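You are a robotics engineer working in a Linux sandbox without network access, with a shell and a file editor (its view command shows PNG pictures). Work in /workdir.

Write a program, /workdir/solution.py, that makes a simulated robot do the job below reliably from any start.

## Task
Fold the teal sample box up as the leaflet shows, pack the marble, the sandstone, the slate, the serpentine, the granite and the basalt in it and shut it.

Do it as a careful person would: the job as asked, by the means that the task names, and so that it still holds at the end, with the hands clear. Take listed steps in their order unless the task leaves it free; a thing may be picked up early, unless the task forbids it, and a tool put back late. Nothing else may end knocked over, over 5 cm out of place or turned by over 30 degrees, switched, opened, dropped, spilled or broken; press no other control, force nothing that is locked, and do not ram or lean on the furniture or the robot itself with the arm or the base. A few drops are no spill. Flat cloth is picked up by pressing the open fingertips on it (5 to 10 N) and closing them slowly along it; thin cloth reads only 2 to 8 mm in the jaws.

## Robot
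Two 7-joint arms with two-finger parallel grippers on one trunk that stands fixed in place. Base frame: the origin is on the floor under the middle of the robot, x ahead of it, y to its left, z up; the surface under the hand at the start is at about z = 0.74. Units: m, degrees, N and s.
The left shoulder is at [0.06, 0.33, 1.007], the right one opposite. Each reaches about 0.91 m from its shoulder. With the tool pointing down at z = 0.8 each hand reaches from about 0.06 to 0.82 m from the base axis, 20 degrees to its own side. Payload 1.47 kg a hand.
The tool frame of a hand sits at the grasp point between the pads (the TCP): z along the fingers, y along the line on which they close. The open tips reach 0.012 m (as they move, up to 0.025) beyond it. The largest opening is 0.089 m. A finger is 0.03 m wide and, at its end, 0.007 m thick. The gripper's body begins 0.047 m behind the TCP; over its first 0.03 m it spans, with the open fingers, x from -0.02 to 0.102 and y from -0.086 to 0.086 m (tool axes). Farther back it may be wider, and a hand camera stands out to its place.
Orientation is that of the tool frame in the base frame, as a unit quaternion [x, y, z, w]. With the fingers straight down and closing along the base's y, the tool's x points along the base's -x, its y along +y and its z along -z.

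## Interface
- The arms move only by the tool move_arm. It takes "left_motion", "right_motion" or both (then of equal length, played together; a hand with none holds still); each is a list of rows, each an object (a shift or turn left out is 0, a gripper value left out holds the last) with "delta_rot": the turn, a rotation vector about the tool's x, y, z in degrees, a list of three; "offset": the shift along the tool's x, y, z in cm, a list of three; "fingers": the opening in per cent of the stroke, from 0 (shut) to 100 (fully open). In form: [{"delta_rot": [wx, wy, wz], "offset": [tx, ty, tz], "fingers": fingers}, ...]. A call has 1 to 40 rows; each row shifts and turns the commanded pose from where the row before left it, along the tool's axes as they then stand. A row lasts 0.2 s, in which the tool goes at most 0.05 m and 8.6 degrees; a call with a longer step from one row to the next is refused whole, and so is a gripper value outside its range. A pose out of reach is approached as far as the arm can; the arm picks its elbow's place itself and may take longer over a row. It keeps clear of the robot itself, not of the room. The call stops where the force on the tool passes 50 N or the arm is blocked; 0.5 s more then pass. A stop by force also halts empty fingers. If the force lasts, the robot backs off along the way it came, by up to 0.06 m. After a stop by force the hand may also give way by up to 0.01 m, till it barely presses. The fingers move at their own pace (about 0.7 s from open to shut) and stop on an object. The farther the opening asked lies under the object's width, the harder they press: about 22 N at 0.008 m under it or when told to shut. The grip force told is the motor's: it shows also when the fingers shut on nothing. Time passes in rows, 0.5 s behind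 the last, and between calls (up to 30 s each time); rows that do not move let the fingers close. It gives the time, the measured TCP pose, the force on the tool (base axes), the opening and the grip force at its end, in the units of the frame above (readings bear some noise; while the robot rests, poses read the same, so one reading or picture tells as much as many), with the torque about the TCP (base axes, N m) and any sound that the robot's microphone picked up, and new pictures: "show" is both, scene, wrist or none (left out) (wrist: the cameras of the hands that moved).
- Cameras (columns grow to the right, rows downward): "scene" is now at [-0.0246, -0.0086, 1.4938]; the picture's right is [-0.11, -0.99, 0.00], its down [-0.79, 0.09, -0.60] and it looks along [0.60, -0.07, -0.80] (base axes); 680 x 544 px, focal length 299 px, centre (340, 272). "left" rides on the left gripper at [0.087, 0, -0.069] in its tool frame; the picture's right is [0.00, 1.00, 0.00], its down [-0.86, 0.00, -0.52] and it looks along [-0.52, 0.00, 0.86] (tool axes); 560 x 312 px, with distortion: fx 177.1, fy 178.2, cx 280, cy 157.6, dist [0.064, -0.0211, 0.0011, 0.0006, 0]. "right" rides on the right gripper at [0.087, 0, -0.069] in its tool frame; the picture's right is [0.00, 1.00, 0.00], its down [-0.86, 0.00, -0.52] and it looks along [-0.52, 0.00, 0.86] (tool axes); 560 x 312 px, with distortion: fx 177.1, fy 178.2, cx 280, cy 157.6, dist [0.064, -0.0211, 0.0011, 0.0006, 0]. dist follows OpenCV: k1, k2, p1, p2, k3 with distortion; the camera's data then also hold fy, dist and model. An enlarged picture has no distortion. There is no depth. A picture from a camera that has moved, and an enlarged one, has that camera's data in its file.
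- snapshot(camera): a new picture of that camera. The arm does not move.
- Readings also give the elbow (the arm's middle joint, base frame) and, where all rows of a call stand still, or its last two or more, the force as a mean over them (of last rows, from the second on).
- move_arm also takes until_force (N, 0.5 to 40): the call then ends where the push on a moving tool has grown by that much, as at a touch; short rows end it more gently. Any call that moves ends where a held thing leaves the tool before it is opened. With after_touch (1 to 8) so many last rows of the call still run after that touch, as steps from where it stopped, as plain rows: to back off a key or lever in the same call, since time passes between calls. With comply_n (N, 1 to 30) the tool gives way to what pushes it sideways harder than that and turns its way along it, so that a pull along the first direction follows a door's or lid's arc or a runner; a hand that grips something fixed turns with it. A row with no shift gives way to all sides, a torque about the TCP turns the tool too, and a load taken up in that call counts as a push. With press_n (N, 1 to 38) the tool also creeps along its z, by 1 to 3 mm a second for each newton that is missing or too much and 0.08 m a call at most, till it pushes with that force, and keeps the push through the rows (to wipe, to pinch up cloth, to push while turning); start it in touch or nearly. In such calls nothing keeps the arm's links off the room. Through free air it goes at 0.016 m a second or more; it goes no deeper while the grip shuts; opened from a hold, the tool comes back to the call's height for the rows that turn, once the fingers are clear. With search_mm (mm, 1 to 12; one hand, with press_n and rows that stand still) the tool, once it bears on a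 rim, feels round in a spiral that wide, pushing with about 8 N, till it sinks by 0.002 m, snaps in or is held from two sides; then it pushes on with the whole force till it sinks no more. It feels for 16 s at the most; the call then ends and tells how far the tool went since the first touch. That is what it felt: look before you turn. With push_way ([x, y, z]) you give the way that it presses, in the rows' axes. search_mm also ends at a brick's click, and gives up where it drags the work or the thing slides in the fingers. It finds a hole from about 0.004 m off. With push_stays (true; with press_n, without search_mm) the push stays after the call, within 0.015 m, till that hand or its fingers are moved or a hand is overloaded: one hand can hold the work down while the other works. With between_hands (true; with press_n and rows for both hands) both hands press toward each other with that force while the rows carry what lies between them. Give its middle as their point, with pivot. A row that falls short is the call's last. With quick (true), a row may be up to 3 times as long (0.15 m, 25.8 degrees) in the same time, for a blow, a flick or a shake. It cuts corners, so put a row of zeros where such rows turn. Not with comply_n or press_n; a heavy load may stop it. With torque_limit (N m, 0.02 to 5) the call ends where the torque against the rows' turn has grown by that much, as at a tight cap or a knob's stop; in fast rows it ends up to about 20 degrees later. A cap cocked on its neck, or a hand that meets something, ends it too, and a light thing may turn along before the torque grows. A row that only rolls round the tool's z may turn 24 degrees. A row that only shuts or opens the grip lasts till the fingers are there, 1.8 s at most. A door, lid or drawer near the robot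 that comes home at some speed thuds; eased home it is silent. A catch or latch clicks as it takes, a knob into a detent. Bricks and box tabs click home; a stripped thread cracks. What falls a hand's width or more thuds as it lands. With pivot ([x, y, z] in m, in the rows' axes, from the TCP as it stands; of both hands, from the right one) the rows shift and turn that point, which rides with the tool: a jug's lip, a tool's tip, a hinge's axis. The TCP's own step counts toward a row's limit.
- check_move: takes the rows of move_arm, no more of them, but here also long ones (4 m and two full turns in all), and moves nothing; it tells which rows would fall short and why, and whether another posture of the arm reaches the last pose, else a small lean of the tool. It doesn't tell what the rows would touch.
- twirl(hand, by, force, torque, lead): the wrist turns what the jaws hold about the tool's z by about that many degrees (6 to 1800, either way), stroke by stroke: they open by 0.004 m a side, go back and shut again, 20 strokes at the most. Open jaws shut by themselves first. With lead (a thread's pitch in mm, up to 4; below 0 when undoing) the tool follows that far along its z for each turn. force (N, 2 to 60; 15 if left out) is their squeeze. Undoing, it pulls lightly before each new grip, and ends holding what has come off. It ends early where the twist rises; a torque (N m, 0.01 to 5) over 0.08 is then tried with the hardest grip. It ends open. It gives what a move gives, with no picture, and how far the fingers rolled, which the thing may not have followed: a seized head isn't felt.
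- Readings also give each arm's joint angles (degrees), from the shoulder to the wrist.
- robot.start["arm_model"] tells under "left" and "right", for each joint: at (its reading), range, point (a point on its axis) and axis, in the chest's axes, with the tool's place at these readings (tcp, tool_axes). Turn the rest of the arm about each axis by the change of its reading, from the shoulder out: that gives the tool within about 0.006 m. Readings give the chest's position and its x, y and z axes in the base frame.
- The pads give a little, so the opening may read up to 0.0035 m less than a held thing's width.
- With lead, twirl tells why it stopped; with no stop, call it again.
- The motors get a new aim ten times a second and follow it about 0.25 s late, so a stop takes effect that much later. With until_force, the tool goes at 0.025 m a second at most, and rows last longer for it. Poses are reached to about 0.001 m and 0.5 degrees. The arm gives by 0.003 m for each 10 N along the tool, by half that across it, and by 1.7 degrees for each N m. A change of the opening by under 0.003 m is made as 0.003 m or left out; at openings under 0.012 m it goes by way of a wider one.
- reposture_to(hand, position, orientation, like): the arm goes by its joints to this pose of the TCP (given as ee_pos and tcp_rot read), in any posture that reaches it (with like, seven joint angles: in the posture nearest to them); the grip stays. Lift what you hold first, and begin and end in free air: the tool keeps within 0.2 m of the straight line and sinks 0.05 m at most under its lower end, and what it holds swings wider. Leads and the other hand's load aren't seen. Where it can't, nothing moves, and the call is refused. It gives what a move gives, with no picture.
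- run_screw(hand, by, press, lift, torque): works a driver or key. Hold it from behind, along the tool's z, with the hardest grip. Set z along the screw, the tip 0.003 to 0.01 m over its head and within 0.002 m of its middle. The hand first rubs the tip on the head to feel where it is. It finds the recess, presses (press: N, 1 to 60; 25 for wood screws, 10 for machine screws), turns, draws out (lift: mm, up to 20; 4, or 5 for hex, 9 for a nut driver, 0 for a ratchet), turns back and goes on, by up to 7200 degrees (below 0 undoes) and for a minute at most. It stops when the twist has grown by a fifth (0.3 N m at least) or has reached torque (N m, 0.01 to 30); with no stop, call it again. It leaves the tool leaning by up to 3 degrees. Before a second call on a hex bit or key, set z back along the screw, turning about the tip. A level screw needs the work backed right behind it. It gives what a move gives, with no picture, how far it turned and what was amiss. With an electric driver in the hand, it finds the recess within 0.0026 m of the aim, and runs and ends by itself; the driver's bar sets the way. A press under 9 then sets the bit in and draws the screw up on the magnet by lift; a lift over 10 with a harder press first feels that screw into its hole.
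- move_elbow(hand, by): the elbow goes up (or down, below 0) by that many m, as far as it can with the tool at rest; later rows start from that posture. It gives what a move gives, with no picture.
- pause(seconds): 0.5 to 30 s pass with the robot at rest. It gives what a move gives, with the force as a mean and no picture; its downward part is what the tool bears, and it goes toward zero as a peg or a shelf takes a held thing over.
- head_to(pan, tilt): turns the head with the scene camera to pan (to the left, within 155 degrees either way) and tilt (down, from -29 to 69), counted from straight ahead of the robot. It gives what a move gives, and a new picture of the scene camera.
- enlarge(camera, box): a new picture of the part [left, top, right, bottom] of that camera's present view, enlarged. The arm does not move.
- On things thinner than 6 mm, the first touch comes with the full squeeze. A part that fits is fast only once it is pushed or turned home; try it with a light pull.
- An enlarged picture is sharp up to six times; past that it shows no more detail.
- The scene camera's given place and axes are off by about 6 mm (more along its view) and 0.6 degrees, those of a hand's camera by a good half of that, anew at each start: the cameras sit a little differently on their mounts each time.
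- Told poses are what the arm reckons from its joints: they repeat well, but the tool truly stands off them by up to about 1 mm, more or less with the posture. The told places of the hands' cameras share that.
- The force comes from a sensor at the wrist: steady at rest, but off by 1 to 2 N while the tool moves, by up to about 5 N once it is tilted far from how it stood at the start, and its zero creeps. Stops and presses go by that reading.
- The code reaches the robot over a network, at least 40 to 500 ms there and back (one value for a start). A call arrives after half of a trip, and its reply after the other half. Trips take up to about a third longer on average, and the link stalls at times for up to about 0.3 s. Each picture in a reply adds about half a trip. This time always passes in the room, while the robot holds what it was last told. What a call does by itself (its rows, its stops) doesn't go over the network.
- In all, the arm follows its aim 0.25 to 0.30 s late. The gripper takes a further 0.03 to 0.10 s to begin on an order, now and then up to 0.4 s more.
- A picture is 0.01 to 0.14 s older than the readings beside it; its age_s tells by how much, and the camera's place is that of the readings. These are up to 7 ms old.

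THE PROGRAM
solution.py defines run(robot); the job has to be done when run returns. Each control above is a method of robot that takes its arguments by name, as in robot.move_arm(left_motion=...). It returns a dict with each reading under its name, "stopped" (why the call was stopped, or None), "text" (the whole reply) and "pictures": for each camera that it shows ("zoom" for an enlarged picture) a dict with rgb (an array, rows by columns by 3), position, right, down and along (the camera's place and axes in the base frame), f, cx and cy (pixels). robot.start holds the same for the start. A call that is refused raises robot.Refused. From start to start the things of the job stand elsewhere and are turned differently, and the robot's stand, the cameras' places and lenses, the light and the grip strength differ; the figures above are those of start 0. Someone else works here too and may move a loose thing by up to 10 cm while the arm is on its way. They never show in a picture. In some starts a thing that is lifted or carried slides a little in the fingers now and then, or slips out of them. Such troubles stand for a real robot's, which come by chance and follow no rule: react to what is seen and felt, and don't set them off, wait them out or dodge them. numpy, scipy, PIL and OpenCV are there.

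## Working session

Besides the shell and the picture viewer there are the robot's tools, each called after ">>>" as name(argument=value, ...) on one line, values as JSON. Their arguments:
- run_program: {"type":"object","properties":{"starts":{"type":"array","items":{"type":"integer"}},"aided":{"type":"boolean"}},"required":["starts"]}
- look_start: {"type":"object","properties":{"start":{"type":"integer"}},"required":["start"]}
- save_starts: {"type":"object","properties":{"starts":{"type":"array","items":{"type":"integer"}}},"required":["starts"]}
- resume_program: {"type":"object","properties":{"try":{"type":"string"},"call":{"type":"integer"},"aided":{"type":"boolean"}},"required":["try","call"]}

Start 0 reads:
t: 0.0
left_ee_pos: [0.4476, 0.1178, 0.9732]
left_tcp_rot: [0.0, 1.0, 0.001, 0.0]
left_contact_force: [0.0, 0.0, 0.0]
left_ft_torque: [0.0, 0.0, 0.0]
left_finger_gap: 0.0888
left_gripper_force: 0.1
left_joint angles: [26.4, -5.3, 2.2, 121.8, 0.2, 63.6, -151.4]
left_elbow: [0.081, 0.3171, 1.304]
right_ee_pos: [0.5551, -0.2926, 1.002]
right_tcp_rot: [0.0, 1.0, 0.0, 0.001]
right_contact_force: [0.0, 0.0, 0.0]
right_ft_torque: [0.0, 0.0, 0.0]
right_finger_gap: 0.0888
right_gripper_force: 0.1
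right_joint angles: [-70.5, 25.9, 87.6, 105.4, -26.9, 75.0, -155.8]
right_elbow: [0.153, -0.435, 1.2701]
chest position: [-0.0001, 0.0001, 1.0072]
chest axes: [[1.0, -0.0002, 0.0], [0.0002, 1.0, 0.0], [0.0, 0.0, 1.0]]
head pan, tilt: [-6.4, 52.8]
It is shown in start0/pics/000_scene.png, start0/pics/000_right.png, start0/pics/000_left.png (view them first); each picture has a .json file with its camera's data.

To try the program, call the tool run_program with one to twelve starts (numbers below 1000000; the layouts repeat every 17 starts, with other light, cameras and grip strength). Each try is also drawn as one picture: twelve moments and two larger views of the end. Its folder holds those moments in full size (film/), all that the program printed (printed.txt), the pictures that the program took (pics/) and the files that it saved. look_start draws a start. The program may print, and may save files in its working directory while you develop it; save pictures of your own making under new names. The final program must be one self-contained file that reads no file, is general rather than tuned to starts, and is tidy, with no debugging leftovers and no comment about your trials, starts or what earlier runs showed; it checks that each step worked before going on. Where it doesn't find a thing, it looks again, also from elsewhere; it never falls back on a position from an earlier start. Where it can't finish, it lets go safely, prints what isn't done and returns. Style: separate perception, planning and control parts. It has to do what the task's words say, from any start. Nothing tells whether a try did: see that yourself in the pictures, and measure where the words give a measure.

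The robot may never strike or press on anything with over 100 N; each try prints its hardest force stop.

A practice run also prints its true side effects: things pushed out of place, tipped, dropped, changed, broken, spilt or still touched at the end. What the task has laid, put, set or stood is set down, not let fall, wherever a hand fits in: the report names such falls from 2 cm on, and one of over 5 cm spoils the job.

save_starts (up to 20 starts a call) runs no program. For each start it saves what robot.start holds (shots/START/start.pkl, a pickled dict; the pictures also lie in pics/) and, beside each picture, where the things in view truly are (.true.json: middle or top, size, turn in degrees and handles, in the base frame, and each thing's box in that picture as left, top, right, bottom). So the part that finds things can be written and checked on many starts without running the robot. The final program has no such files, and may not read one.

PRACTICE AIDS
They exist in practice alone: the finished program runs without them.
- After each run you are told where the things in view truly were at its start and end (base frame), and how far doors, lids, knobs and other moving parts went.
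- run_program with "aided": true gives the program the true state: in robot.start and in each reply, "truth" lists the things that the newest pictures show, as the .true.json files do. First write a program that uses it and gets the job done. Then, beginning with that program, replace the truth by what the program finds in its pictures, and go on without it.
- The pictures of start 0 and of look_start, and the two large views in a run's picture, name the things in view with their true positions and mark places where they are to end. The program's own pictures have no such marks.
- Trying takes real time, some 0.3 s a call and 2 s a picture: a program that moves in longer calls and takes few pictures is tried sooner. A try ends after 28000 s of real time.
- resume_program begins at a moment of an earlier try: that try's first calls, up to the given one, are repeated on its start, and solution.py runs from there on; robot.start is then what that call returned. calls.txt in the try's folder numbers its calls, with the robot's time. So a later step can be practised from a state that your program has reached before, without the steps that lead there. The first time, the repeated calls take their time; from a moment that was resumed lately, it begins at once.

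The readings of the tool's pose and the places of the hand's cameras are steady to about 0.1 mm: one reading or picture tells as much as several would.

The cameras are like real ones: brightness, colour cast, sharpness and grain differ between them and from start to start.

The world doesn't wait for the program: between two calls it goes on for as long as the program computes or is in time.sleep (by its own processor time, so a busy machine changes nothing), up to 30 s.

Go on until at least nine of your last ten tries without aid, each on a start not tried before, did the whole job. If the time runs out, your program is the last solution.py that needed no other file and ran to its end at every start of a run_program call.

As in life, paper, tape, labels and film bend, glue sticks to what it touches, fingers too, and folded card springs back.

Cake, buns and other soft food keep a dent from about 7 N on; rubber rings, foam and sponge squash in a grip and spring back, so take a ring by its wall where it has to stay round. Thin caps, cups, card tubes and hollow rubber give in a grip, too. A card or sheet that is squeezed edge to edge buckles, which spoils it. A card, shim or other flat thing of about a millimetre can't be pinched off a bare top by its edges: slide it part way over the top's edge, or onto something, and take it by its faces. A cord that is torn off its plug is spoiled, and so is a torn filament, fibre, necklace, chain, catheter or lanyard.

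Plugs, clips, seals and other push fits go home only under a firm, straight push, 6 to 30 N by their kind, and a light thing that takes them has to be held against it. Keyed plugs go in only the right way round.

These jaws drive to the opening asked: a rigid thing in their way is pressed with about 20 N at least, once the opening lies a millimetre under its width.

```bash
cd /workdir; ls -laR . | head -50; nproc; free -g; python3 -V
```

```text
.:
total 16
drwxr-xr-x  4 agent agent 4096 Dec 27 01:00 .
drwxr-xr-x 22 root  root  4096 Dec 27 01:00 ..
drwxr-xr-x  2 agent agent 4096 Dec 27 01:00 pics
drwxr-xr-x  3 agent agent 4096 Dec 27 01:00 start0

./pics:
total 8
drwxr-xr-x 2 agent agent 4096 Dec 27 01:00 .
drwxr-xr-x 4 agent agent 4096 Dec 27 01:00 ..

./start0:
total 12
drwxr-xr-x 3 agent agent 4096 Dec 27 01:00 .
drwxr-xr-x 4 agent agent 4096 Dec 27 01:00 ..
drwxr-xr-x 2 agent agent 4096 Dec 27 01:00 pics

./start0/pics:
total 1096
drwxr-xr-x 2 agent agent   4096 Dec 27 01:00 .
drwxr-xr-x 3 agent agent   4096 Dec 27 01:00 ..
-rw-r--r-- 1 agent agent    273 Jan  1  1970 000_left.json
-rw-r--r-- 1 agent agent 268963 Jan  1  1970 000_left.png
-rw-r--r-- 1 agent agent    274 Jan  1  1970 000_right.json
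-rw-r--r-- 1 agent agent 281891 Jan  1  1970 000_right.png
-rw-r--r-- 1 agent agent    200 Jan  1  1970 000_scene.json
-rw-r--r-- 1 agent agent 548238 Jan  1  1970 000_scene.png
2
               total        used        free      shared  buff/cache   available
Mem:               3           0           3           0           0           3
Swap:              0           0           0
Python 3.13.15
```

View /workdir/start0/pics/000_scene.png

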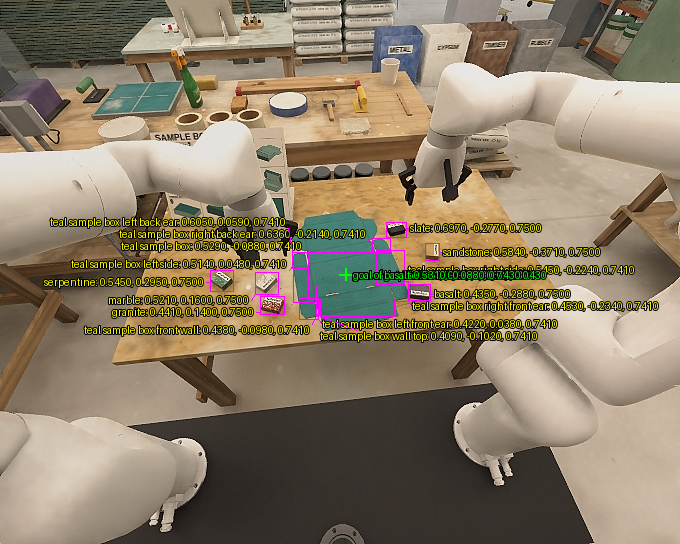

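View /workdir/start0/pics/000_right.png

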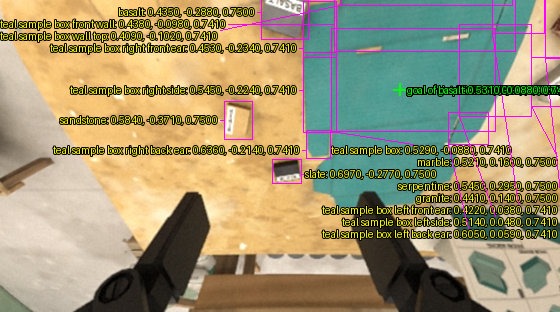

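View /workdir/start0/pics/000_left.png

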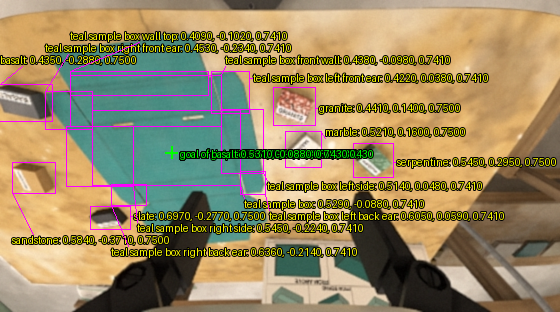

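>>> save_starts(starts=[0,1,2,3,4,5,6,7,8,9,10,11,12,13,14,15,16])

```text
shots/0: start.pkl, pics/000_scene.true.json, pics/000_right.true.json, pics/000_left.true.json
shots/1: start.pkl, pics/000_scene.true.json, pics/000_right.true.json, pics/000_left.true.json
shots/2: start.pkl, pics/000_scene.true.json, pics/000_right.true.json, pics/000_left.true.json
shots/3: start.pkl, pics/000_scene.true.json, pics/000_right.true.json, pics/000_left.true.json
shots/4: start.pkl, pics/000_scene.true.json, pics/000_right.true.json, pics/000_left.true.json
shots/5: start.pkl, pics/000_scene.true.json, pics/000_right.true.json, pics/000_left.true.json
shots/6: start.pkl, pics/000_scene.true.json, pics/000_right.true.json, pics/000_left.true.json
shots/7: start.pkl, pics/000_scene.true.json, pics/000_right.true.json, pics/000_left.true.json
shots/8: start.pkl, pics/000_scene.true.json, pics/000_right.true.json, pics/000_left.true.json
shots/9: start.pkl, pics/000_scene.true.json, pics/000_right.true.json, pics/000_left.true.json
shots/10: start.pkl, pics/000_scene.true.json, pics/000_right.true.json, pics/000_left.true.json
shots/11: start.pkl, pics/000_scene.true.json, pics/000_right.true.json, pics/000_left.true.json
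shots/12: start.pkl, pics/000_scene.true.json, pics/000_right.true.json, pics/000_left.true.json
shots/13: start.pkl, pics/000_scene.true.json, pics/000_right.true.json, pics/000_left.true.json
shots/14: start.pkl, pics/000_scene.true.json, pics/000_right.true.json, pics/000_left.true.json
shots/15: start.pkl, pics/000_scene.true.json, pics/000_right.true.json, pics/000_left.true.json
shots/16: start.pkl, pics/000_scene.true.json, pics/000_right.true.json, pics/000_left.true.json
```

```bash
cd /workdir; cat start0/pics/*.json; pip list 2>/dev/null
```

```text
{"position": [0.3615, 0.1175, 1.0425], "right": [-0.0011, 1.0, 0.0025], "down": [0.8561, -0.0004, 0.5169], "along": [0.5169, 0.0026, -0.8561], "f": 177.1, "cx": 280.0, "cy": 157.6, "fy": 178.2, "dist": [0.064, -0.0211, 0.0011, 0.0006, 0], "model": "radial", "age_s": 0.026}{"position": [0.4677, -0.2928, 1.0703], "right": [-0.0004, 1.0, 0.0014], "down": [0.8546, -0.0005, 0.5194], "along": [0.5194, 0.0014, -0.8546], "f": 177.1, "cx": 280.0, "cy": 157.6, "fy": 178.2, "dist": [0.064, -0.0211, 0.0011, 0.0006, 0], "model": "radial", "age_s": 0.023}{"position": [-0.0246, -0.0086, 1.4938], "right": [-0.111, -0.9938, 0.0], "down": [-0.7918, 0.0884, -0.6044], "along": [0.6006, -0.0671, -0.7967], "f": 298.8, "cx": 340.0, "cy": 272.0, "age_s": 0.023}
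```

```bash
cd /workdir; cat shots/0/pics/000_scene.true.json; echo; python3 -c "
import pickle
s=pickle.load(open('shots/0/start.pkl','rb'))
for k,v in s.items():
    if k=='pictures':
        for c,p in v.items(): print(c,{a:(b if a!='rgb' else b.shape) for a,b in p.items()})
    else: print(k,repr(v))
"; python3 -c "
import numpy, scipy, cv2, PIL; print(numpy.__version__, scipy.__version__, cv2.__version__, PIL.__version__)
try:
    import matplotlib; print('mpl')
except Exception as e: print(e)
"
```

```text
{"time_s": 0.0, "things": [{"name": "teal sample box", "centre": [0.529, -0.088, 0.741], "size": [0.223, 0.133, 0.003], "yaw": -84.0, "tilt": 0, "foot_top_z": [0.74, 0.743], "box": [308, 252, 389, 299]}, {"name": "marble", "centre": [0.521, 0.16, 0.75], "size": [0.055, 0.04, 0.02], "yaw": -40.0, "tilt": 0, "foot_top_z": [0.74, 0.76], "box": [255, 272, 278, 294]}, {"name": "teal sample box inside", "top": [0.531, -0.088, 0.743], "size": [0.196, 0.096], "yaw": -84.0}, {"name": "sandstone", "centre": [0.584, -0.371, 0.75], "size": [0.055, 0.04, 0.02], "yaw": -15.0, "tilt": 0, "foot_top_z": [0.74, 0.76], "box": [425, 243, 439, 260]}, {"name": "slate", "centre": [0.697, -0.277, 0.75], "size": [0.055, 0.04, 0.02], "yaw": 101.0, "tilt": 0, "foot_top_z": [0.74, 0.76], "box": [386, 222, 406, 237]}, {"name": "serpentine", "centre": [0.545, 0.295, 0.75], "size": [0.055, 0.04, 0.02], "yaw": 49.0, "tilt": 0, "foot_top_z": [0.74, 0.76], "box": [210, 270, 233, 291]}, {"name": "granite", "centre": [0.441, 0.14, 0.75], "size": [0.055, 0.04, 0.02], "yaw": 69.0, "tilt": 0, "foot_top_z": [0.74, 0.76], "box": [260, 296, 284, 314]}, {"name": "basalt", "centre": [0.435, -0.288, 0.75], "size": [0.055, 0.04, 0.02], "yaw": -105.0, "tilt": 0, "foot_top_z": [0.74, 0.76], "box": [409, 284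, 430, 300]}, {"name": "teal sample box left front ear", "centre": [0.422, 0.038, 0.741], "handles": [[0.401, 0.025, 0.741]], "moves": "turns", "axis": [-0.11, 0.99, 0.0], "pivot": [0.451, 0.042, 0.741], "now": -0.0, "shut_open": [90.0, 0.0], "box": [299, 298, 318, 319]}, {"name": "teal sample box left side", "centre": [0.514, 0.048, 0.741], "moves": "turns", "axis": [0.99, 0.11, 0.0], "pivot": [0.517, 0.023, 0.741], "now": 0.0, "shut_open": [90.0, 0.0], "box": [293, 265, 315, 302]}, {"name": "teal sample box right side", "centre": [0.545, -0.224, 0.741], "moves": "turns", "axis": [-0.99, -0.11, 0.0], "pivot": [0.542, -0.199, 0.741], "now": 0.0, "shut_open": [90.0, 0.0], "box": [376, 250, 404, 284]}, {"name": "teal sample box right back ear", "centre": [0.636, -0.214, 0.741], "handles": [[0.657, -0.207, 0.741]], "moves": "turns", "axis": [0.11, -0.99, 0.0], "pivot": [0.608, -0.218, 0.741], "now": 0.0, "shut_open": [90.0, 0.0], "box": [372, 238, 390, 253]}, {"name": "teal sample box right front ear", "centre": [0.453, -0.234, 0.741], "handles": [[0.43, -0.233, 0.741]], "moves": "turns", "axis": [-0.11, 0.99, 0.0], "pivot": [0.482, -0.232, 0.741], "now": -0.0, "shut_open": [90.0, 0.0], "box": [389, 281, 408, 301]}, {"name": "teal sample box left back ear", "centre": [0.605, 0.059, 0.741], "handles": [[0.628, 0.051, 0.741]], "moves": "turns", "axis": [0.11, -0.99, 0.0], "pivot": [0.577, 0.056, 0.741], "now": 0.0, "shut_open": [90.0, 0.0], "box": [292, 252, 308, 268]}, {"name": "teal sample box front wall", "centre": [0.438, -0.098, 0.741], "moves": "turns", "axis": [-0.11, 0.99, 0.0], "pivot": [0.463, -0.095, 0.741], "now": -0.0, "shut_open": [90.0, 0.0], "box": [316, 285, 395, 315]}, {"name": "teal sample box wall top", "centre": [0.409, -0.102, 0.741], "moves": "turns", "axis":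 [-0.11, 0.99, 0.0], "pivot": [0.413, -0.101, 0.741], "now": -0.0, "shut_open": [90.0, 0.0], "box": [320, 299, 394, 316]}]}
stopped None
text 't: 0.0\nleft_ee_pos: [0.4476, 0.1178, 0.9732]\nleft_tcp_rot: [0.0, 1.0, 0.001, 0.0]\nleft_contact_force: [0.0, 0.0, 0.0]\nleft_ft_torque: [0.0, 0.0, 0.0]\nleft_finger_gap: 0.0888\nleft_gripper_force: 0.1\nleft_joint angles: [26.4, -5.3, 2.2, 121.8, 0.2, 63.6, -151.4]\nleft_elbow: [0.081, 0.3171, 1.304]\nright_ee_pos: [0.5551, -0.2926, 1.002]\nright_tcp_rot: [0.0, 1.0, 0.0, 0.001]\nright_contact_force: [0.0, 0.0, 0.0]\nright_ft_torque: [0.0, 0.0, 0.0]\nright_finger_gap: 0.0888\nright_gripper_force: 0.1\nright_joint angles: [-70.5, 25.9, 87.6, 105.4, -26.9, 75.0, -155.8]\nright_elbow: [0.153, -0.435, 1.2701]\nchest position: [-0.0001, 0.0001, 1.0072]\nchest axes: [[1.0, -0.0002, 0.0], [0.0002, 1.0, 0.0], [0.0, 0.0, 1.0]]\nhead pan, tilt: [-6.4, 52.8]'
t 0.0
left_ee_pos [0.4476, 0.1178, 0.9732]
left_tcp_rot [0.0, 1.0, 0.001, 0.0]
left_contact_force [0.0, 0.0, 0.0]
left_ft_torque [0.0, 0.0, 0.0]
left_finger_gap 0.0888
left_gripper_force 0.1
left_joint angles [26.4, -5.3, 2.2, 121.8, 0.2, 63.6, -151.4]
left_elbow [0.081, 0.3171, 1.304]
right_ee_pos [0.5551, -0.2926, 1.002]
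right_tcp_rot [0.0, 1.0, 0.0, 0.001]
right_contact_force [0.0, 0.0, 0.0]
right_ft_torque [0.0, 0.0, 0.0]
right_finger_gap 0.0888
right_gripper_force 0.1
right_joint angles [-70.5, 25.9, 87.6, 105.4, -26.9, 75.0, -155.8]
right_elbow [0.153, -0.435, 1.2701]
chest position [-0.0001, 0.0001, 1.0072]
chest axes [[1.0, -0.0002, 0.0], [0.0002, 1.0, 0.0], [0.0, 0.0, 1.0]]
head pan, tilt [-6.4, 52.8]
scene {'position': array([-0.0246, -0.0086,  1.4938]), 'right': array([-0.111 , -0.9938,  0.    ]), 'down': array([-0.7918,  0.0884, -0.6044]), 'along': array([ 0.6006, -0.0671, -0.7967]), 'f': 298.8, 'cx': 340.0, 'cy': 272.0, 'age_s': 0.023, 'rgb': (544, 680, 3)}
right {'position': array([ 0.4677, -0.2928,  1.0703]), 'right': array([-4.0e-04,  1.0e+00,  1.4e-03]), 'down': array([ 8.546e-01, -5.000e-04,  5.194e-01]), 'along': array([ 0.5194,  0.0014, -0.8546]), 'f': 177.1, 'cx': 280.0, 'cy': 157.6, 'fy': 178.2, 'dist': array([ 0.064 , -0.0211,  0.0011,  0.0006,  0.    ]), 'model': 'radial', 'age_s': 0.023, 'rgb': (312, 560, 3)}
left {'position': array([0.3615, 0.1175, 1.0425]), 'right': array([-0.0011,  1.    ,  0.0025]), 'down': array([ 8.561e-01, -4.000e-04,  5.169e-01]), 'along': array([ 0.5169,  0.0026, -0.8561]), 'f': 177.1, 'cx': 280.0, 'cy': 157.6, 'fy': 178.2, 'dist': array([ 0.064 , -0.0211,  0.0011,  0.0006,  0.    ]), 'model': 'radial', 'age_s': 0.026, 'rgb': (312, 560, 3)}
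arm_model {'left': {'at': [26.43, -5.35, 2.2, 121.85, 0.17, 63.58, -151.4], 'range': [[-175.0, 175.0], [-116.0, 118.0], [-175.0, 175.0], [-3.0, 181.0], [-175.0, 175.0], [-95.0, 178.0], [-175.0, 175.0]], 'point': [[0.06, 0.33, 0.0], [0.06, 0.33, 0.0], [0.0355, 0.3422, 0.2917], [0.0814, 0.3171, 0.2966], [0.381, 0.154, 0.2131], [0.381, 0.154, 0.2131], [0.4477, 0.1178, 0.116]], 'axis': [[0.0, 0.0, -1.0], [0.445, 0.8955, 0.0], [0.0835, -0.0415, -0.9956], [0.479, 0.8778, 0.0036], [-0.7863, 0.4273, 0.4462], [0.4778, 0.8785, 0.0009], [0.0008, -0.0015, 1.0]], 'slides': [False, False, False, False, False, False, False], 'tcp': [0.4475, 0.118, -0.0338], 'tool_axes': [[-1.0, -0.0011, 0.0008], [-0.0011, 1.0, 0.0015], [-0.0008, 0.0015, -1.0]]}, 'right': {'at': [-70.48, 25.94, 87.59, 105.37, -26.9, 75.04, -155.77], 'range': [[-175.0, 175.0], [-116.0, 118.0], [-175.0, 175.0], [-3.0, 181.0], [-175.0, 175.0], [-95.0, 178.0], [-175.0, 175.0]], 'point': [[0.06, -0.33, 0.0], [0.06, -0.33, 0.0], [0.1028, -0.4508, 0.2635], [0.1529, -0.4351, 0.2625], [0.4853, -0.3239, 0.2416], [0.4853, -0.3239, 0.2416], [0.5548, -0.2926, 0.1448]], 'axis': [[0.0, 0.0, 1.0], [0.9425, 0.3341, 0.0], [0.1461, -0.4123, 0.8993], [-0.2606, 0.8609, 0.437], [0.8814, 0.3968, -0.2561], [-0.4106, 0.9118, -0.0004], [0.0021, 0.0005, -1.0]], 'slides': [False, False, False, False, False, False, False], 'tcp': [0.5551, -0.2926, -0.005], 'tool_axes': [[-1.0, -0.0003, -0.002], [-0.0003, 1.0, 0.0005], [0.0021, 0.0005, -1.0]]}}
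2.3.5 1.16.1 4.12.0 12.3.0
No module named 'matplotlib'
```

View /workdir/shots/0/pics/000_scene.png

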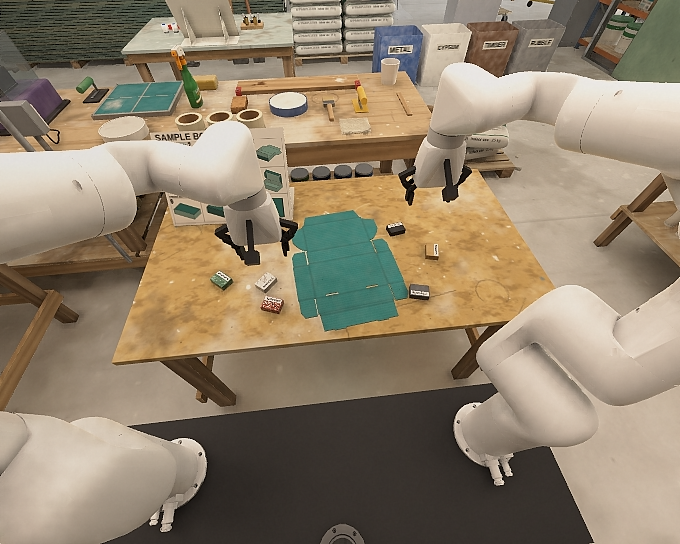

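```bash
cd /workdir; mkdir -p v; python3 -c "
from PIL import Image
for part in range(2):
    W=Image.new('RGB',(3*600,3*400))
    for j in range(9):
        i=part*9+j
        if i>16: break
        im=Image.open(f'shots/{i}/pics/000_scene.png').crop((130,110,550,390)).resize((600,400),Image.LANCZOS)
        W.paste(im,((j%3)*600,(j//3)*400))
    W.save(f'v/m{part}.png')
"
python3 -c "
import json,pickle
for i in range(17):
    d=json.load(open(f'shots/{i}/pics/000_scene.true.json'))
    s=pickle.load(open(f'shots/{i}/start.pkl','rb'))
    print(i, s['left_ee_pos'],s['right_ee_pos'],s['head pan, tilt'],s['chest position'])
    for t in d['things']:
        if 'size' in t: print('    ',t['name'],t.get('centre',t.get('top')),t['size'],t['yaw'])
"
```

```text
0 [0.4476, 0.1178, 0.9732] [0.5551, -0.2926, 1.002] [-6.4, 52.8] [-0.0001, 0.0001, 1.0072]
     teal sample box [0.529, -0.088, 0.741] [0.223, 0.133, 0.003] -84.0
     marble [0.521, 0.16, 0.75] [0.055, 0.04, 0.02] -40.0
     teal sample box inside [0.531, -0.088, 0.743] [0.196, 0.096] -84.0
     sandstone [0.584, -0.371, 0.75] [0.055, 0.04, 0.02] -15.0
     slate [0.697, -0.277, 0.75] [0.055, 0.04, 0.02] 101.0
     serpentine [0.545, 0.295, 0.75] [0.055, 0.04, 0.02] 49.0
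     granite [0.441, 0.14, 0.75] [0.055, 0.04, 0.02] 69.0
     basalt [0.435, -0.288, 0.75] [0.055, 0.04, 0.02] -105.0
1 [0.3928, 0.2439, 1.0817] [0.452, -0.0987, 1.0028] [11.0, 52.7] [-0.0001, 0.0003, 1.0069]
     teal sample box [0.528, 0.156, 0.741] [0.223, 0.133, 0.003] -108.0
     marble [0.73, 0.339, 0.75] [0.055, 0.04, 0.02] 42.0
     teal sample box inside [0.529, 0.155, 0.743] [0.196, 0.096] -108.0
     sandstone [0.412, -0.112, 0.75] [0.055, 0.04, 0.02] -125.0
     slate [0.501, -0.122, 0.75] [0.055, 0.04, 0.02] 127.0
     serpentine [0.467, 0.378, 0.75] [0.055, 0.04, 0.02] -156.0
     granite [0.627, 0.449, 0.75] [0.055, 0.04, 0.02] -120.0
     basalt [0.624, -0.232, 0.75] [0.055, 0.04, 0.02] 41.0
2 [0.4838, 0.2764, 0.9973] [0.4345, -0.159, 1.026] [-0.5, 55.4] [0.0, 0.0001, 1.007]
     teal sample box [0.507, 0.028, 0.741] [0.223, 0.133, 0.003] -85.0
     marble [0.475, 0.372, 0.75] [0.055, 0.04, 0.02] -152.0
     teal sample box inside [0.508, 0.028, 0.743] [0.196, 0.096] -85.0
     sandstone [0.598, -0.197, 0.75] [0.055, 0.04, 0.02] 48.0
     slate [0.421, -0.238, 0.75] [0.055, 0.04, 0.02] -178.0
     serpentine [0.575, 0.303, 0.75] [0.055, 0.04, 0.02] -68.0
     granite [0.406, 0.227, 0.75] [0.055, 0.04, 0.02] -142.0
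     basalt [0.37, -0.324, 0.75] [0.055, 0.04, 0.02] 112.0
3 [0.4432, 0.1326, 1.0451] [0.5007, -0.3077, 0.9942] [4.5, 45.1] [-0.0, -0.0001, 1.0071]
     teal sample box [0.55, -0.016, 0.741] [0.223, 0.133, 0.003] -80.0
     marble [0.542, 0.211, 0.75] [0.055, 0.04, 0.02] 50.0
     teal sample box inside [0.551, -0.016, 0.743] [0.196, 0.096] -80.0
     sandstone [0.568, -0.279, 0.75] [0.055, 0.04, 0.02] 89.0
     slate [0.466, -0.367, 0.75] [0.055, 0.04, 0.02] 45.0
     serpentine [0.596, 0.357, 0.75] [0.055, 0.04, 0.02] -20.0
     granite [0.694, 0.213, 0.75] [0.055, 0.04, 0.02] 170.0
     basalt [0.576, -0.384, 0.75] [0.055, 0.04, 0.02] -92.0
4 [0.3715, 0.2751, 1.0827] [0.4527, -0.0961, 1.038] [6.6, 51.6] [0.0001, 0.0, 1.0072]
     teal sample box [0.52, 0.126, 0.741] [0.223, 0.133, 0.003] -64.0
     marble [0.474, 0.357, 0.75] [0.055, 0.04, 0.02] -5.0
     teal sample box inside [0.522, 0.127, 0.743] [0.196, 0.096] -64.0
     sandstone [0.456, -0.13, 0.75] [0.055, 0.04, 0.02] -152.0
     slate [0.551, -0.194, 0.75] [0.055, 0.04, 0.02] 69.0
     serpentine [0.738, 0.396, 0.75] [0.055, 0.04, 0.02] -96.0
     granite [0.46, 0.433, 0.75] [0.055, 0.04, 0.02] -173.0
     basalt [0.65, -0.212, 0.75] [0.055, 0.04, 0.02] 98.0
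5 [0.4808, 0.2328, 0.9939] [0.4258, -0.1826, 1.0427] [3.3, 53.5] [0.0001, 0.0, 1.0072]
     teal sample box [0.577, -0.031, 0.741] [0.223, 0.133, 0.003] -85.0
     marble [0.621, 0.371, 0.75] [0.055, 0.04, 0.02] 104.0
     teal sample box inside [0.579, -0.031, 0.743] [0.196, 0.096] -85.0
     sandstone [0.682, -0.272, 0.75] [0.055, 0.04, 0.02] -116.0
     slate [0.516, -0.277, 0.75] [0.055, 0.04, 0.02] 147.0
     serpentine [0.71, 0.227, 0.75] [0.055, 0.04, 0.02] 115.0
     granite [0.561, 0.187, 0.75] [0.055, 0.04, 0.02] 156.0
     basalt [0.548, -0.365, 0.75] [0.055, 0.04, 0.02] -101.0
6 [0.3955, 0.24, 1.0813] [0.4523, -0.0976, 0.9959] [1.4, 53.1] [-0.0, 0.0001, 1.007]
     teal sample box [0.499, 0.056, 0.741] [0.223, 0.133, 0.003] -112.0
     marble [0.685, 0.369, 0.75] [0.055, 0.04, 0.02] 49.0
     teal sample box inside [0.5, 0.055, 0.743] [0.196, 0.096] -112.0
     sandstone [0.627, -0.195, 0.75] [0.055, 0.04, 0.02] 146.0
     slate [0.535, -0.19, 0.75] [0.055, 0.04, 0.02] 77.0
     serpentine [0.713, 0.273, 0.75] [0.055, 0.04, 0.02] 23.0
     granite [0.58, 0.314, 0.75] [0.055, 0.04, 0.02] 89.0
     basalt [0.378, -0.168, 0.75] [0.055, 0.04, 0.02] 85.0
7 [0.4094, 0.2161, 1.0225] [0.3736, -0.1173, 1.0812] [2.4, 52.8] [-0.0001, -0.0, 1.0068]
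     teal sample box [0.479, -0.009, 0.741] [0.223, 0.133, 0.003] -67.0
     marble [0.395, 0.29, 0.75] [0.055, 0.04, 0.02] 121.0
     teal sample box inside [0.48, -0.008, 0.743] [0.196, 0.096] -67.0
     sandstone [0.756, -0.144, 0.75] [0.055, 0.04, 0.02] 30.0
     slate [0.439, -0.364, 0.75] [0.055, 0.04, 0.02] -16.0
     serpentine [0.472, 0.42, 0.75] [0.055, 0.04, 0.02] -9.0
     granite [0.593, 0.247, 0.75] [0.055, 0.04, 0.02] 106.0
     basalt [0.572, -0.196, 0.75] [0.055, 0.04, 0.02] -111.0
8 [0.4234, 0.1867, 1.0273] [0.4522, -0.6658, 1.0414] [-8.1, 48.8] [0.0002, -0.0, 1.0069]
     teal sample box [0.586, 0.04, 0.741] [0.223, 0.133, 0.003] -65.0
     marble [0.476, 0.338, 0.75] [0.055, 0.04, 0.02] -155.0
     teal sample box inside [0.587, 0.041, 0.743] [0.196, 0.096] -65.0
     sandstone [0.637, -0.342, 0.75] [0.055, 0.04, 0.02] 80.0
     slate [0.683, -0.197, 0.75] [0.055, 0.04, 0.02] -176.0
     serpentine [0.685, 0.346, 0.75] [0.055, 0.04, 0.02] 11.0
     granite [0.586, 0.294, 0.75] [0.055, 0.04, 0.02] -45.0
     basalt [0.754, -0.313, 0.75] [0.055, 0.04, 0.02] -34.0
9 [0.4881, 0.2165, 0.9717] [0.5143, -0.2205, 0.9759] [-1.0, 47.4] [-0.0001, 0.0, 1.007]
     teal sample box [0.499, 0.032, 0.741] [0.223, 0.133, 0.003] -104.0
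     marble [0.37, 0.291, 0.75] [0.055, 0.04, 0.02] -81.0
     teal sample box inside [0.501, 0.032, 0.743] [0.196, 0.096] -104.0
     sandstone [0.476, -0.199, 0.75] [0.055, 0.04, 0.02] 94.0
     slate [0.595, -0.201, 0.75] [0.055, 0.04, 0.02] 82.0
     serpentine [0.593, 0.255, 0.75] [0.055, 0.04, 0.02] -96.0
     granite [0.565, 0.345, 0.75] [0.055, 0.04, 0.02] -150.0
     basalt [0.721, -0.237, 0.75] [0.055, 0.04, 0.02] -150.0
10 [0.4632, 0.2257, 0.9849] [0.4312, -0.2513, 0.9951] [-6.4, 56.2] [0.0002, -0.0001, 1.007]
     teal sample box [0.573, -0.006, 0.741] [0.223, 0.133, 0.003] -93.0
     marble [0.453, 0.228, 0.75] [0.055, 0.04, 0.02] 84.0
     teal sample box inside [0.575, -0.006, 0.743] [0.196, 0.096] -93.0
     sandstone [0.628, -0.248, 0.75] [0.055, 0.04, 0.02] -113.0
     slate [0.462, -0.376, 0.75] [0.055, 0.04, 0.02] -156.0
     serpentine [0.696, 0.191, 0.75] [0.055, 0.04, 0.02] 54.0
     granite [0.621, 0.291, 0.75] [0.055, 0.04, 0.02] -174.0
     basalt [0.503, -0.243, 0.75] [0.055, 0.04, 0.02] 60.0
11 [0.4392, 0.1462, 1.0056] [0.5727, -0.3266, 1.0111] [-0.1, 60.9] [0.0001, -0.0001, 1.0068]
     teal sample box [0.544, -0.064, 0.741] [0.223, 0.133, 0.003] -119.0
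     marble [0.479, 0.24, 0.75] [0.055, 0.04, 0.02] 34.0
     teal sample box inside [0.545, -0.065, 0.743] [0.196, 0.096] -119.0
     sandstone [0.453, -0.313, 0.75] [0.055, 0.04, 0.02] 160.0
     slate [0.37, -0.245, 0.75] [0.055, 0.04, 0.02] 158.0
     serpentine [0.532, 0.163, 0.75] [0.055, 0.04, 0.02] -85.0
     granite [0.488, 0.344, 0.75] [0.055, 0.04, 0.02] 25.0
     basalt [0.579, -0.305, 0.75] [0.055, 0.04, 0.02] 109.0
12 [0.3911, 0.2479, 1.0814] [0.4558, -0.0816, 1.0413] [13.5, 43.7] [-0.0001, -0.0001, 1.007]
     teal sample box [0.587, 0.066, 0.741] [0.223, 0.133, 0.003] -115.0
     marble [0.441, 0.395, 0.75] [0.055, 0.04, 0.02] -144.0
     teal sample box inside [0.589, 0.066, 0.743] [0.196, 0.096] -115.0
     sandstone [0.627, -0.171, 0.75] [0.055, 0.04, 0.02] 90.0
     slate [0.746, -0.181, 0.75] [0.055, 0.04, 0.02] 57.0
     serpentine [0.668, 0.344, 0.75] [0.055, 0.04, 0.02] 31.0
     granite [0.557, 0.351, 0.75] [0.055, 0.04, 0.02] 158.0
     basalt [0.516, -0.247, 0.75] [0.055, 0.04, 0.02] 128.0
13 [0.3976, 0.2379, 1.0597] [0.4828, -0.0925, 1.0099] [3.9, 50.3] [-0.0, 0.0, 1.0069]
     teal sample box [0.515, 0.058, 0.741] [0.223, 0.133, 0.003] -84.0
     marble [0.424, 0.327, 0.75] [0.055, 0.04, 0.02] -15.0
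     teal sample box inside [0.517, 0.058, 0.743] [0.196, 0.096] -84.0
     sandstone [0.824, -0.178, 0.75] [0.055, 0.04, 0.02] 90.0
     slate [0.532, -0.205, 0.75] [0.055, 0.04, 0.02] 9.0
     serpentine [0.628, 0.412, 0.75] [0.055, 0.04, 0.02] 5.0
     granite [0.547, 0.36, 0.75] [0.055, 0.04, 0.02] 32.0
     basalt [0.638, -0.15, 0.75] [0.055, 0.04, 0.02] -177.0
14 [0.4924, 0.2068, 0.9962] [0.4458, -0.2391, 1.0181] [3.7, 58.5] [-0.0001, 0.0, 1.0071]
     teal sample box [0.48, -0.045, 0.741] [0.223, 0.133, 0.003] -81.0
     marble [0.491, 0.333, 0.75] [0.055, 0.04, 0.02] 82.0
     teal sample box inside [0.482, -0.045, 0.743] [0.196, 0.096] -81.0
     sandstone [0.416, -0.307, 0.75] [0.055, 0.04, 0.02] 111.0
     slate [0.633, -0.259, 0.75] [0.055, 0.04, 0.02] -29.0
     serpentine [0.558, 0.216, 0.75] [0.055, 0.04, 0.02] -15.0
     granite [0.412, 0.203, 0.75] [0.055, 0.04, 0.02] -13.0
     basalt [0.333, -0.255, 0.75] [0.055, 0.04, 0.02] 124.0
15 [0.4223, 0.1887, 1.0228] [0.5232, -0.2285, 0.9936] [9.8, 55.4] [0.0001, 0.0, 1.0071]
     teal sample box [0.576, -0.007, 0.741] [0.223, 0.133, 0.003] -116.0
     marble [0.542, 0.341, 0.75] [0.055, 0.04, 0.02] 28.0
     teal sample box inside [0.578, -0.008, 0.743] [0.196, 0.096] -116.0
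     sandstone [0.652, -0.303, 0.75] [0.055, 0.04, 0.02] -174.0
     slate [0.427, -0.223, 0.75] [0.055, 0.04, 0.02] 45.0
     serpentine [0.543, 0.263, 0.75] [0.055, 0.04, 0.02] 18.0
     granite [0.422, 0.408, 0.75] [0.055, 0.04, 0.02] 118.0
     basalt [0.542, -0.236, 0.75] [0.055, 0.04, 0.02] 44.0
16 [0.4209, 0.1914, 1.0319] [0.3374, -0.619, 1.028] [-2.7, 43.8] [0.0001, 0.0001, 1.0071]
     teal sample box [0.442, -0.01, 0.741] [0.223, 0.133, 0.003] -90.0
     marble [0.394, 0.269, 0.75] [0.055, 0.04, 0.02] 0.0
     teal sample box inside [0.444, -0.01, 0.743] [0.196, 0.096] -90.0
     sandstone [0.713, -0.221, 0.75] [0.055, 0.04, 0.02] -168.0
     slate [0.626, -0.343, 0.75] [0.055, 0.04, 0.02] -116.0
     serpentine [0.66, 0.198, 0.75] [0.055, 0.04, 0.02] -76.0
     granite [0.51, 0.231, 0.75] [0.055, 0.04, 0.02] -142.0
     basalt [0.519, -0.364, 0.75] [0.055, 0.04, 0.02] -151.0
```

View /workdir/v/m0.png

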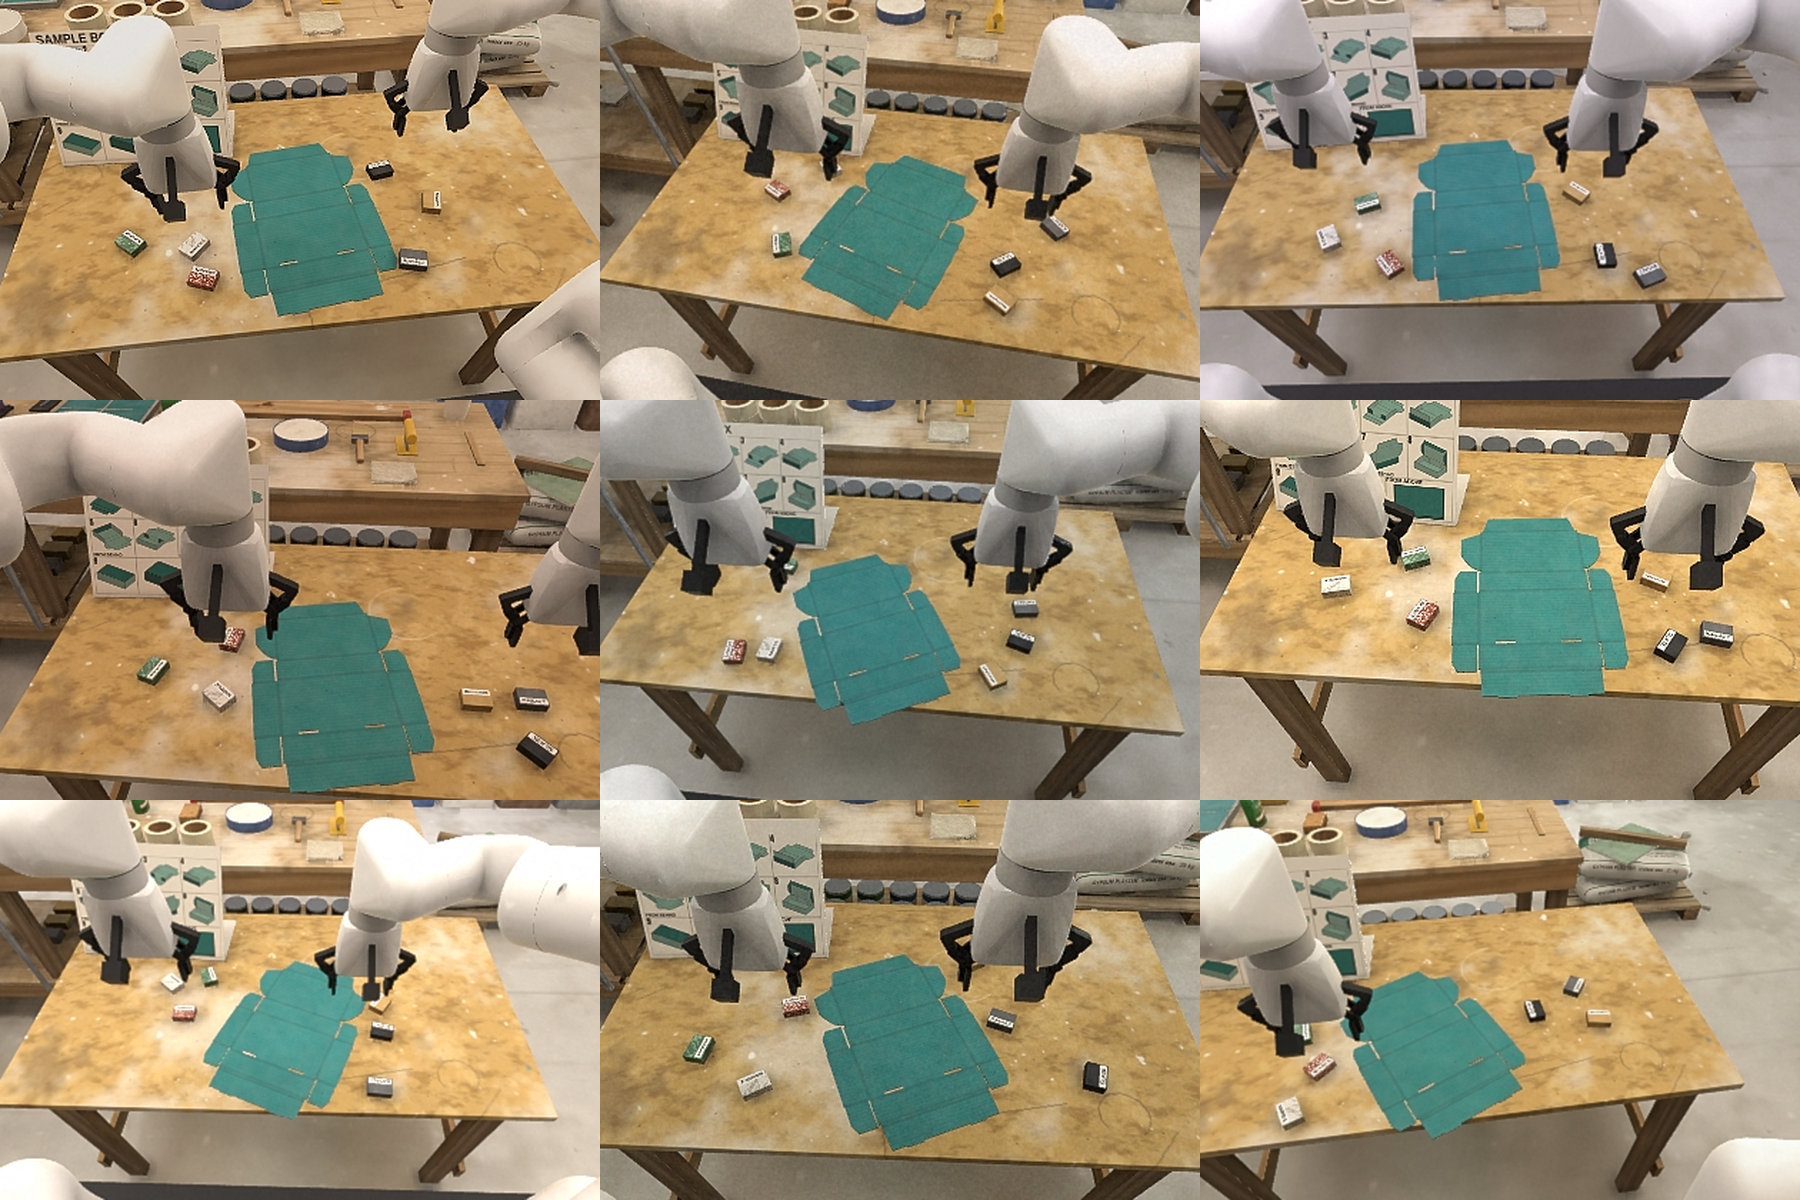

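View /workdir/v/m1.png

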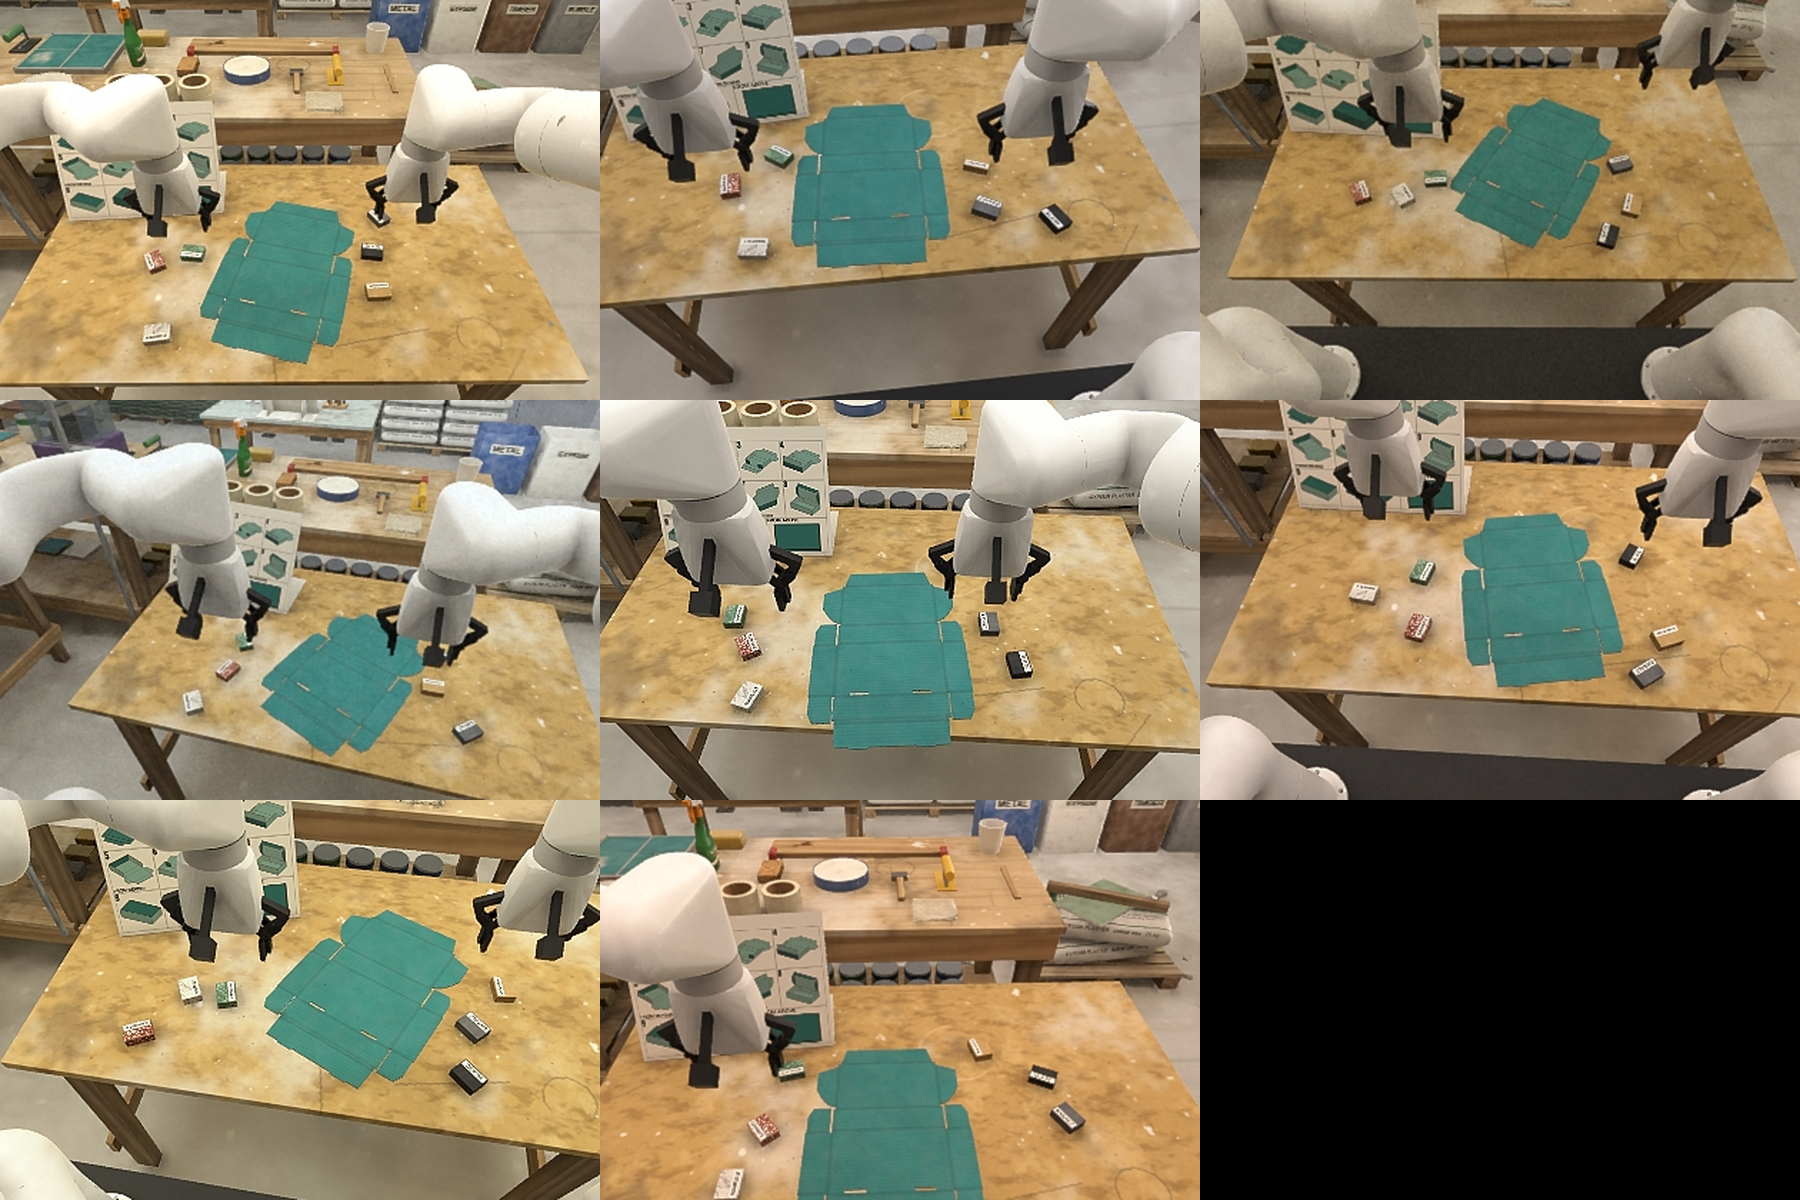

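```bash
cd /workdir; cat > solution.py <<'EOF'
import numpy as np, pickle
from scipy.spatial.transform import Rotation as Rot
from PIL import Image

def rows_to(p0,R0,p1,R1,step=0.045,ang=8):
    rv=(R0.inv()*R1).as_rotvec()
    n=max(1,int(np.ceil(max(np.linalg.norm(p1-p0)/step,np.degrees(np.linalg.norm(rv))/ang))))
    rows=[];R=R0
    for i in range(n):
        rows.append({"offset":(R.inv().apply((p1-p0)/n)*100).tolist(),"delta_rot":np.degrees(rv/n).tolist()})
        R=R*Rot.from_rotvec(rv/n)
    return rows

def run(robot):
    s=robot.start
    for h,p in (("left",[0.3,0.6,1.05]),("right",[0.3,-0.6,1.05])):
        R=Rot.from_quat(s[h+"_tcp_rot"])
        s=robot.move_arm(**{h+"_motion":rows_to(np.array(s[h+"_ee_pos"]),R,np.array(p),R)})
        print(s["text"])
    r=robot.head_to(pan=20,tilt=35)
    P=r["pictures"]["scene"]
    def proj(X):
        d=np.array(X)-P["position"]
        return P["cx"]+P["f"]*d@P["right"]/(d@P["along"]),P["cy"]+P["f"]*d@P["down"]/(d@P["along"])
    u,v=proj([0.95,0.30,0.88])
    print(u,v)
    r=robot.enlarge(camera="scene",box=[int(u-85),int(v-68),int(u+85),int(v+68)])
    print(r["text"], {k:(x if k!='rgb' else x.shape) for k,x in r["pictures"]["zoom"].items()})
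    for du in (-35,35):
        for dv in (-28,28):
            robot.enlarge(camera="scene",box=[int(u+du-45),int(v+dv-36),int(u+du+45),int(v+dv+36)])
    r=robot.head_to(pan=-8,tilt=52)
    P=r["pictures"]["scene"]
    u,v=proj([0.58,-0.088,0.74])
    r=robot.enlarge(camera="scene",box=[int(u-100),int(v-75),int(u+100),int(v+85)])
    pickle.dump(r,open("zoom.pkl","wb"))
EOF
```

```text
(no output)
```

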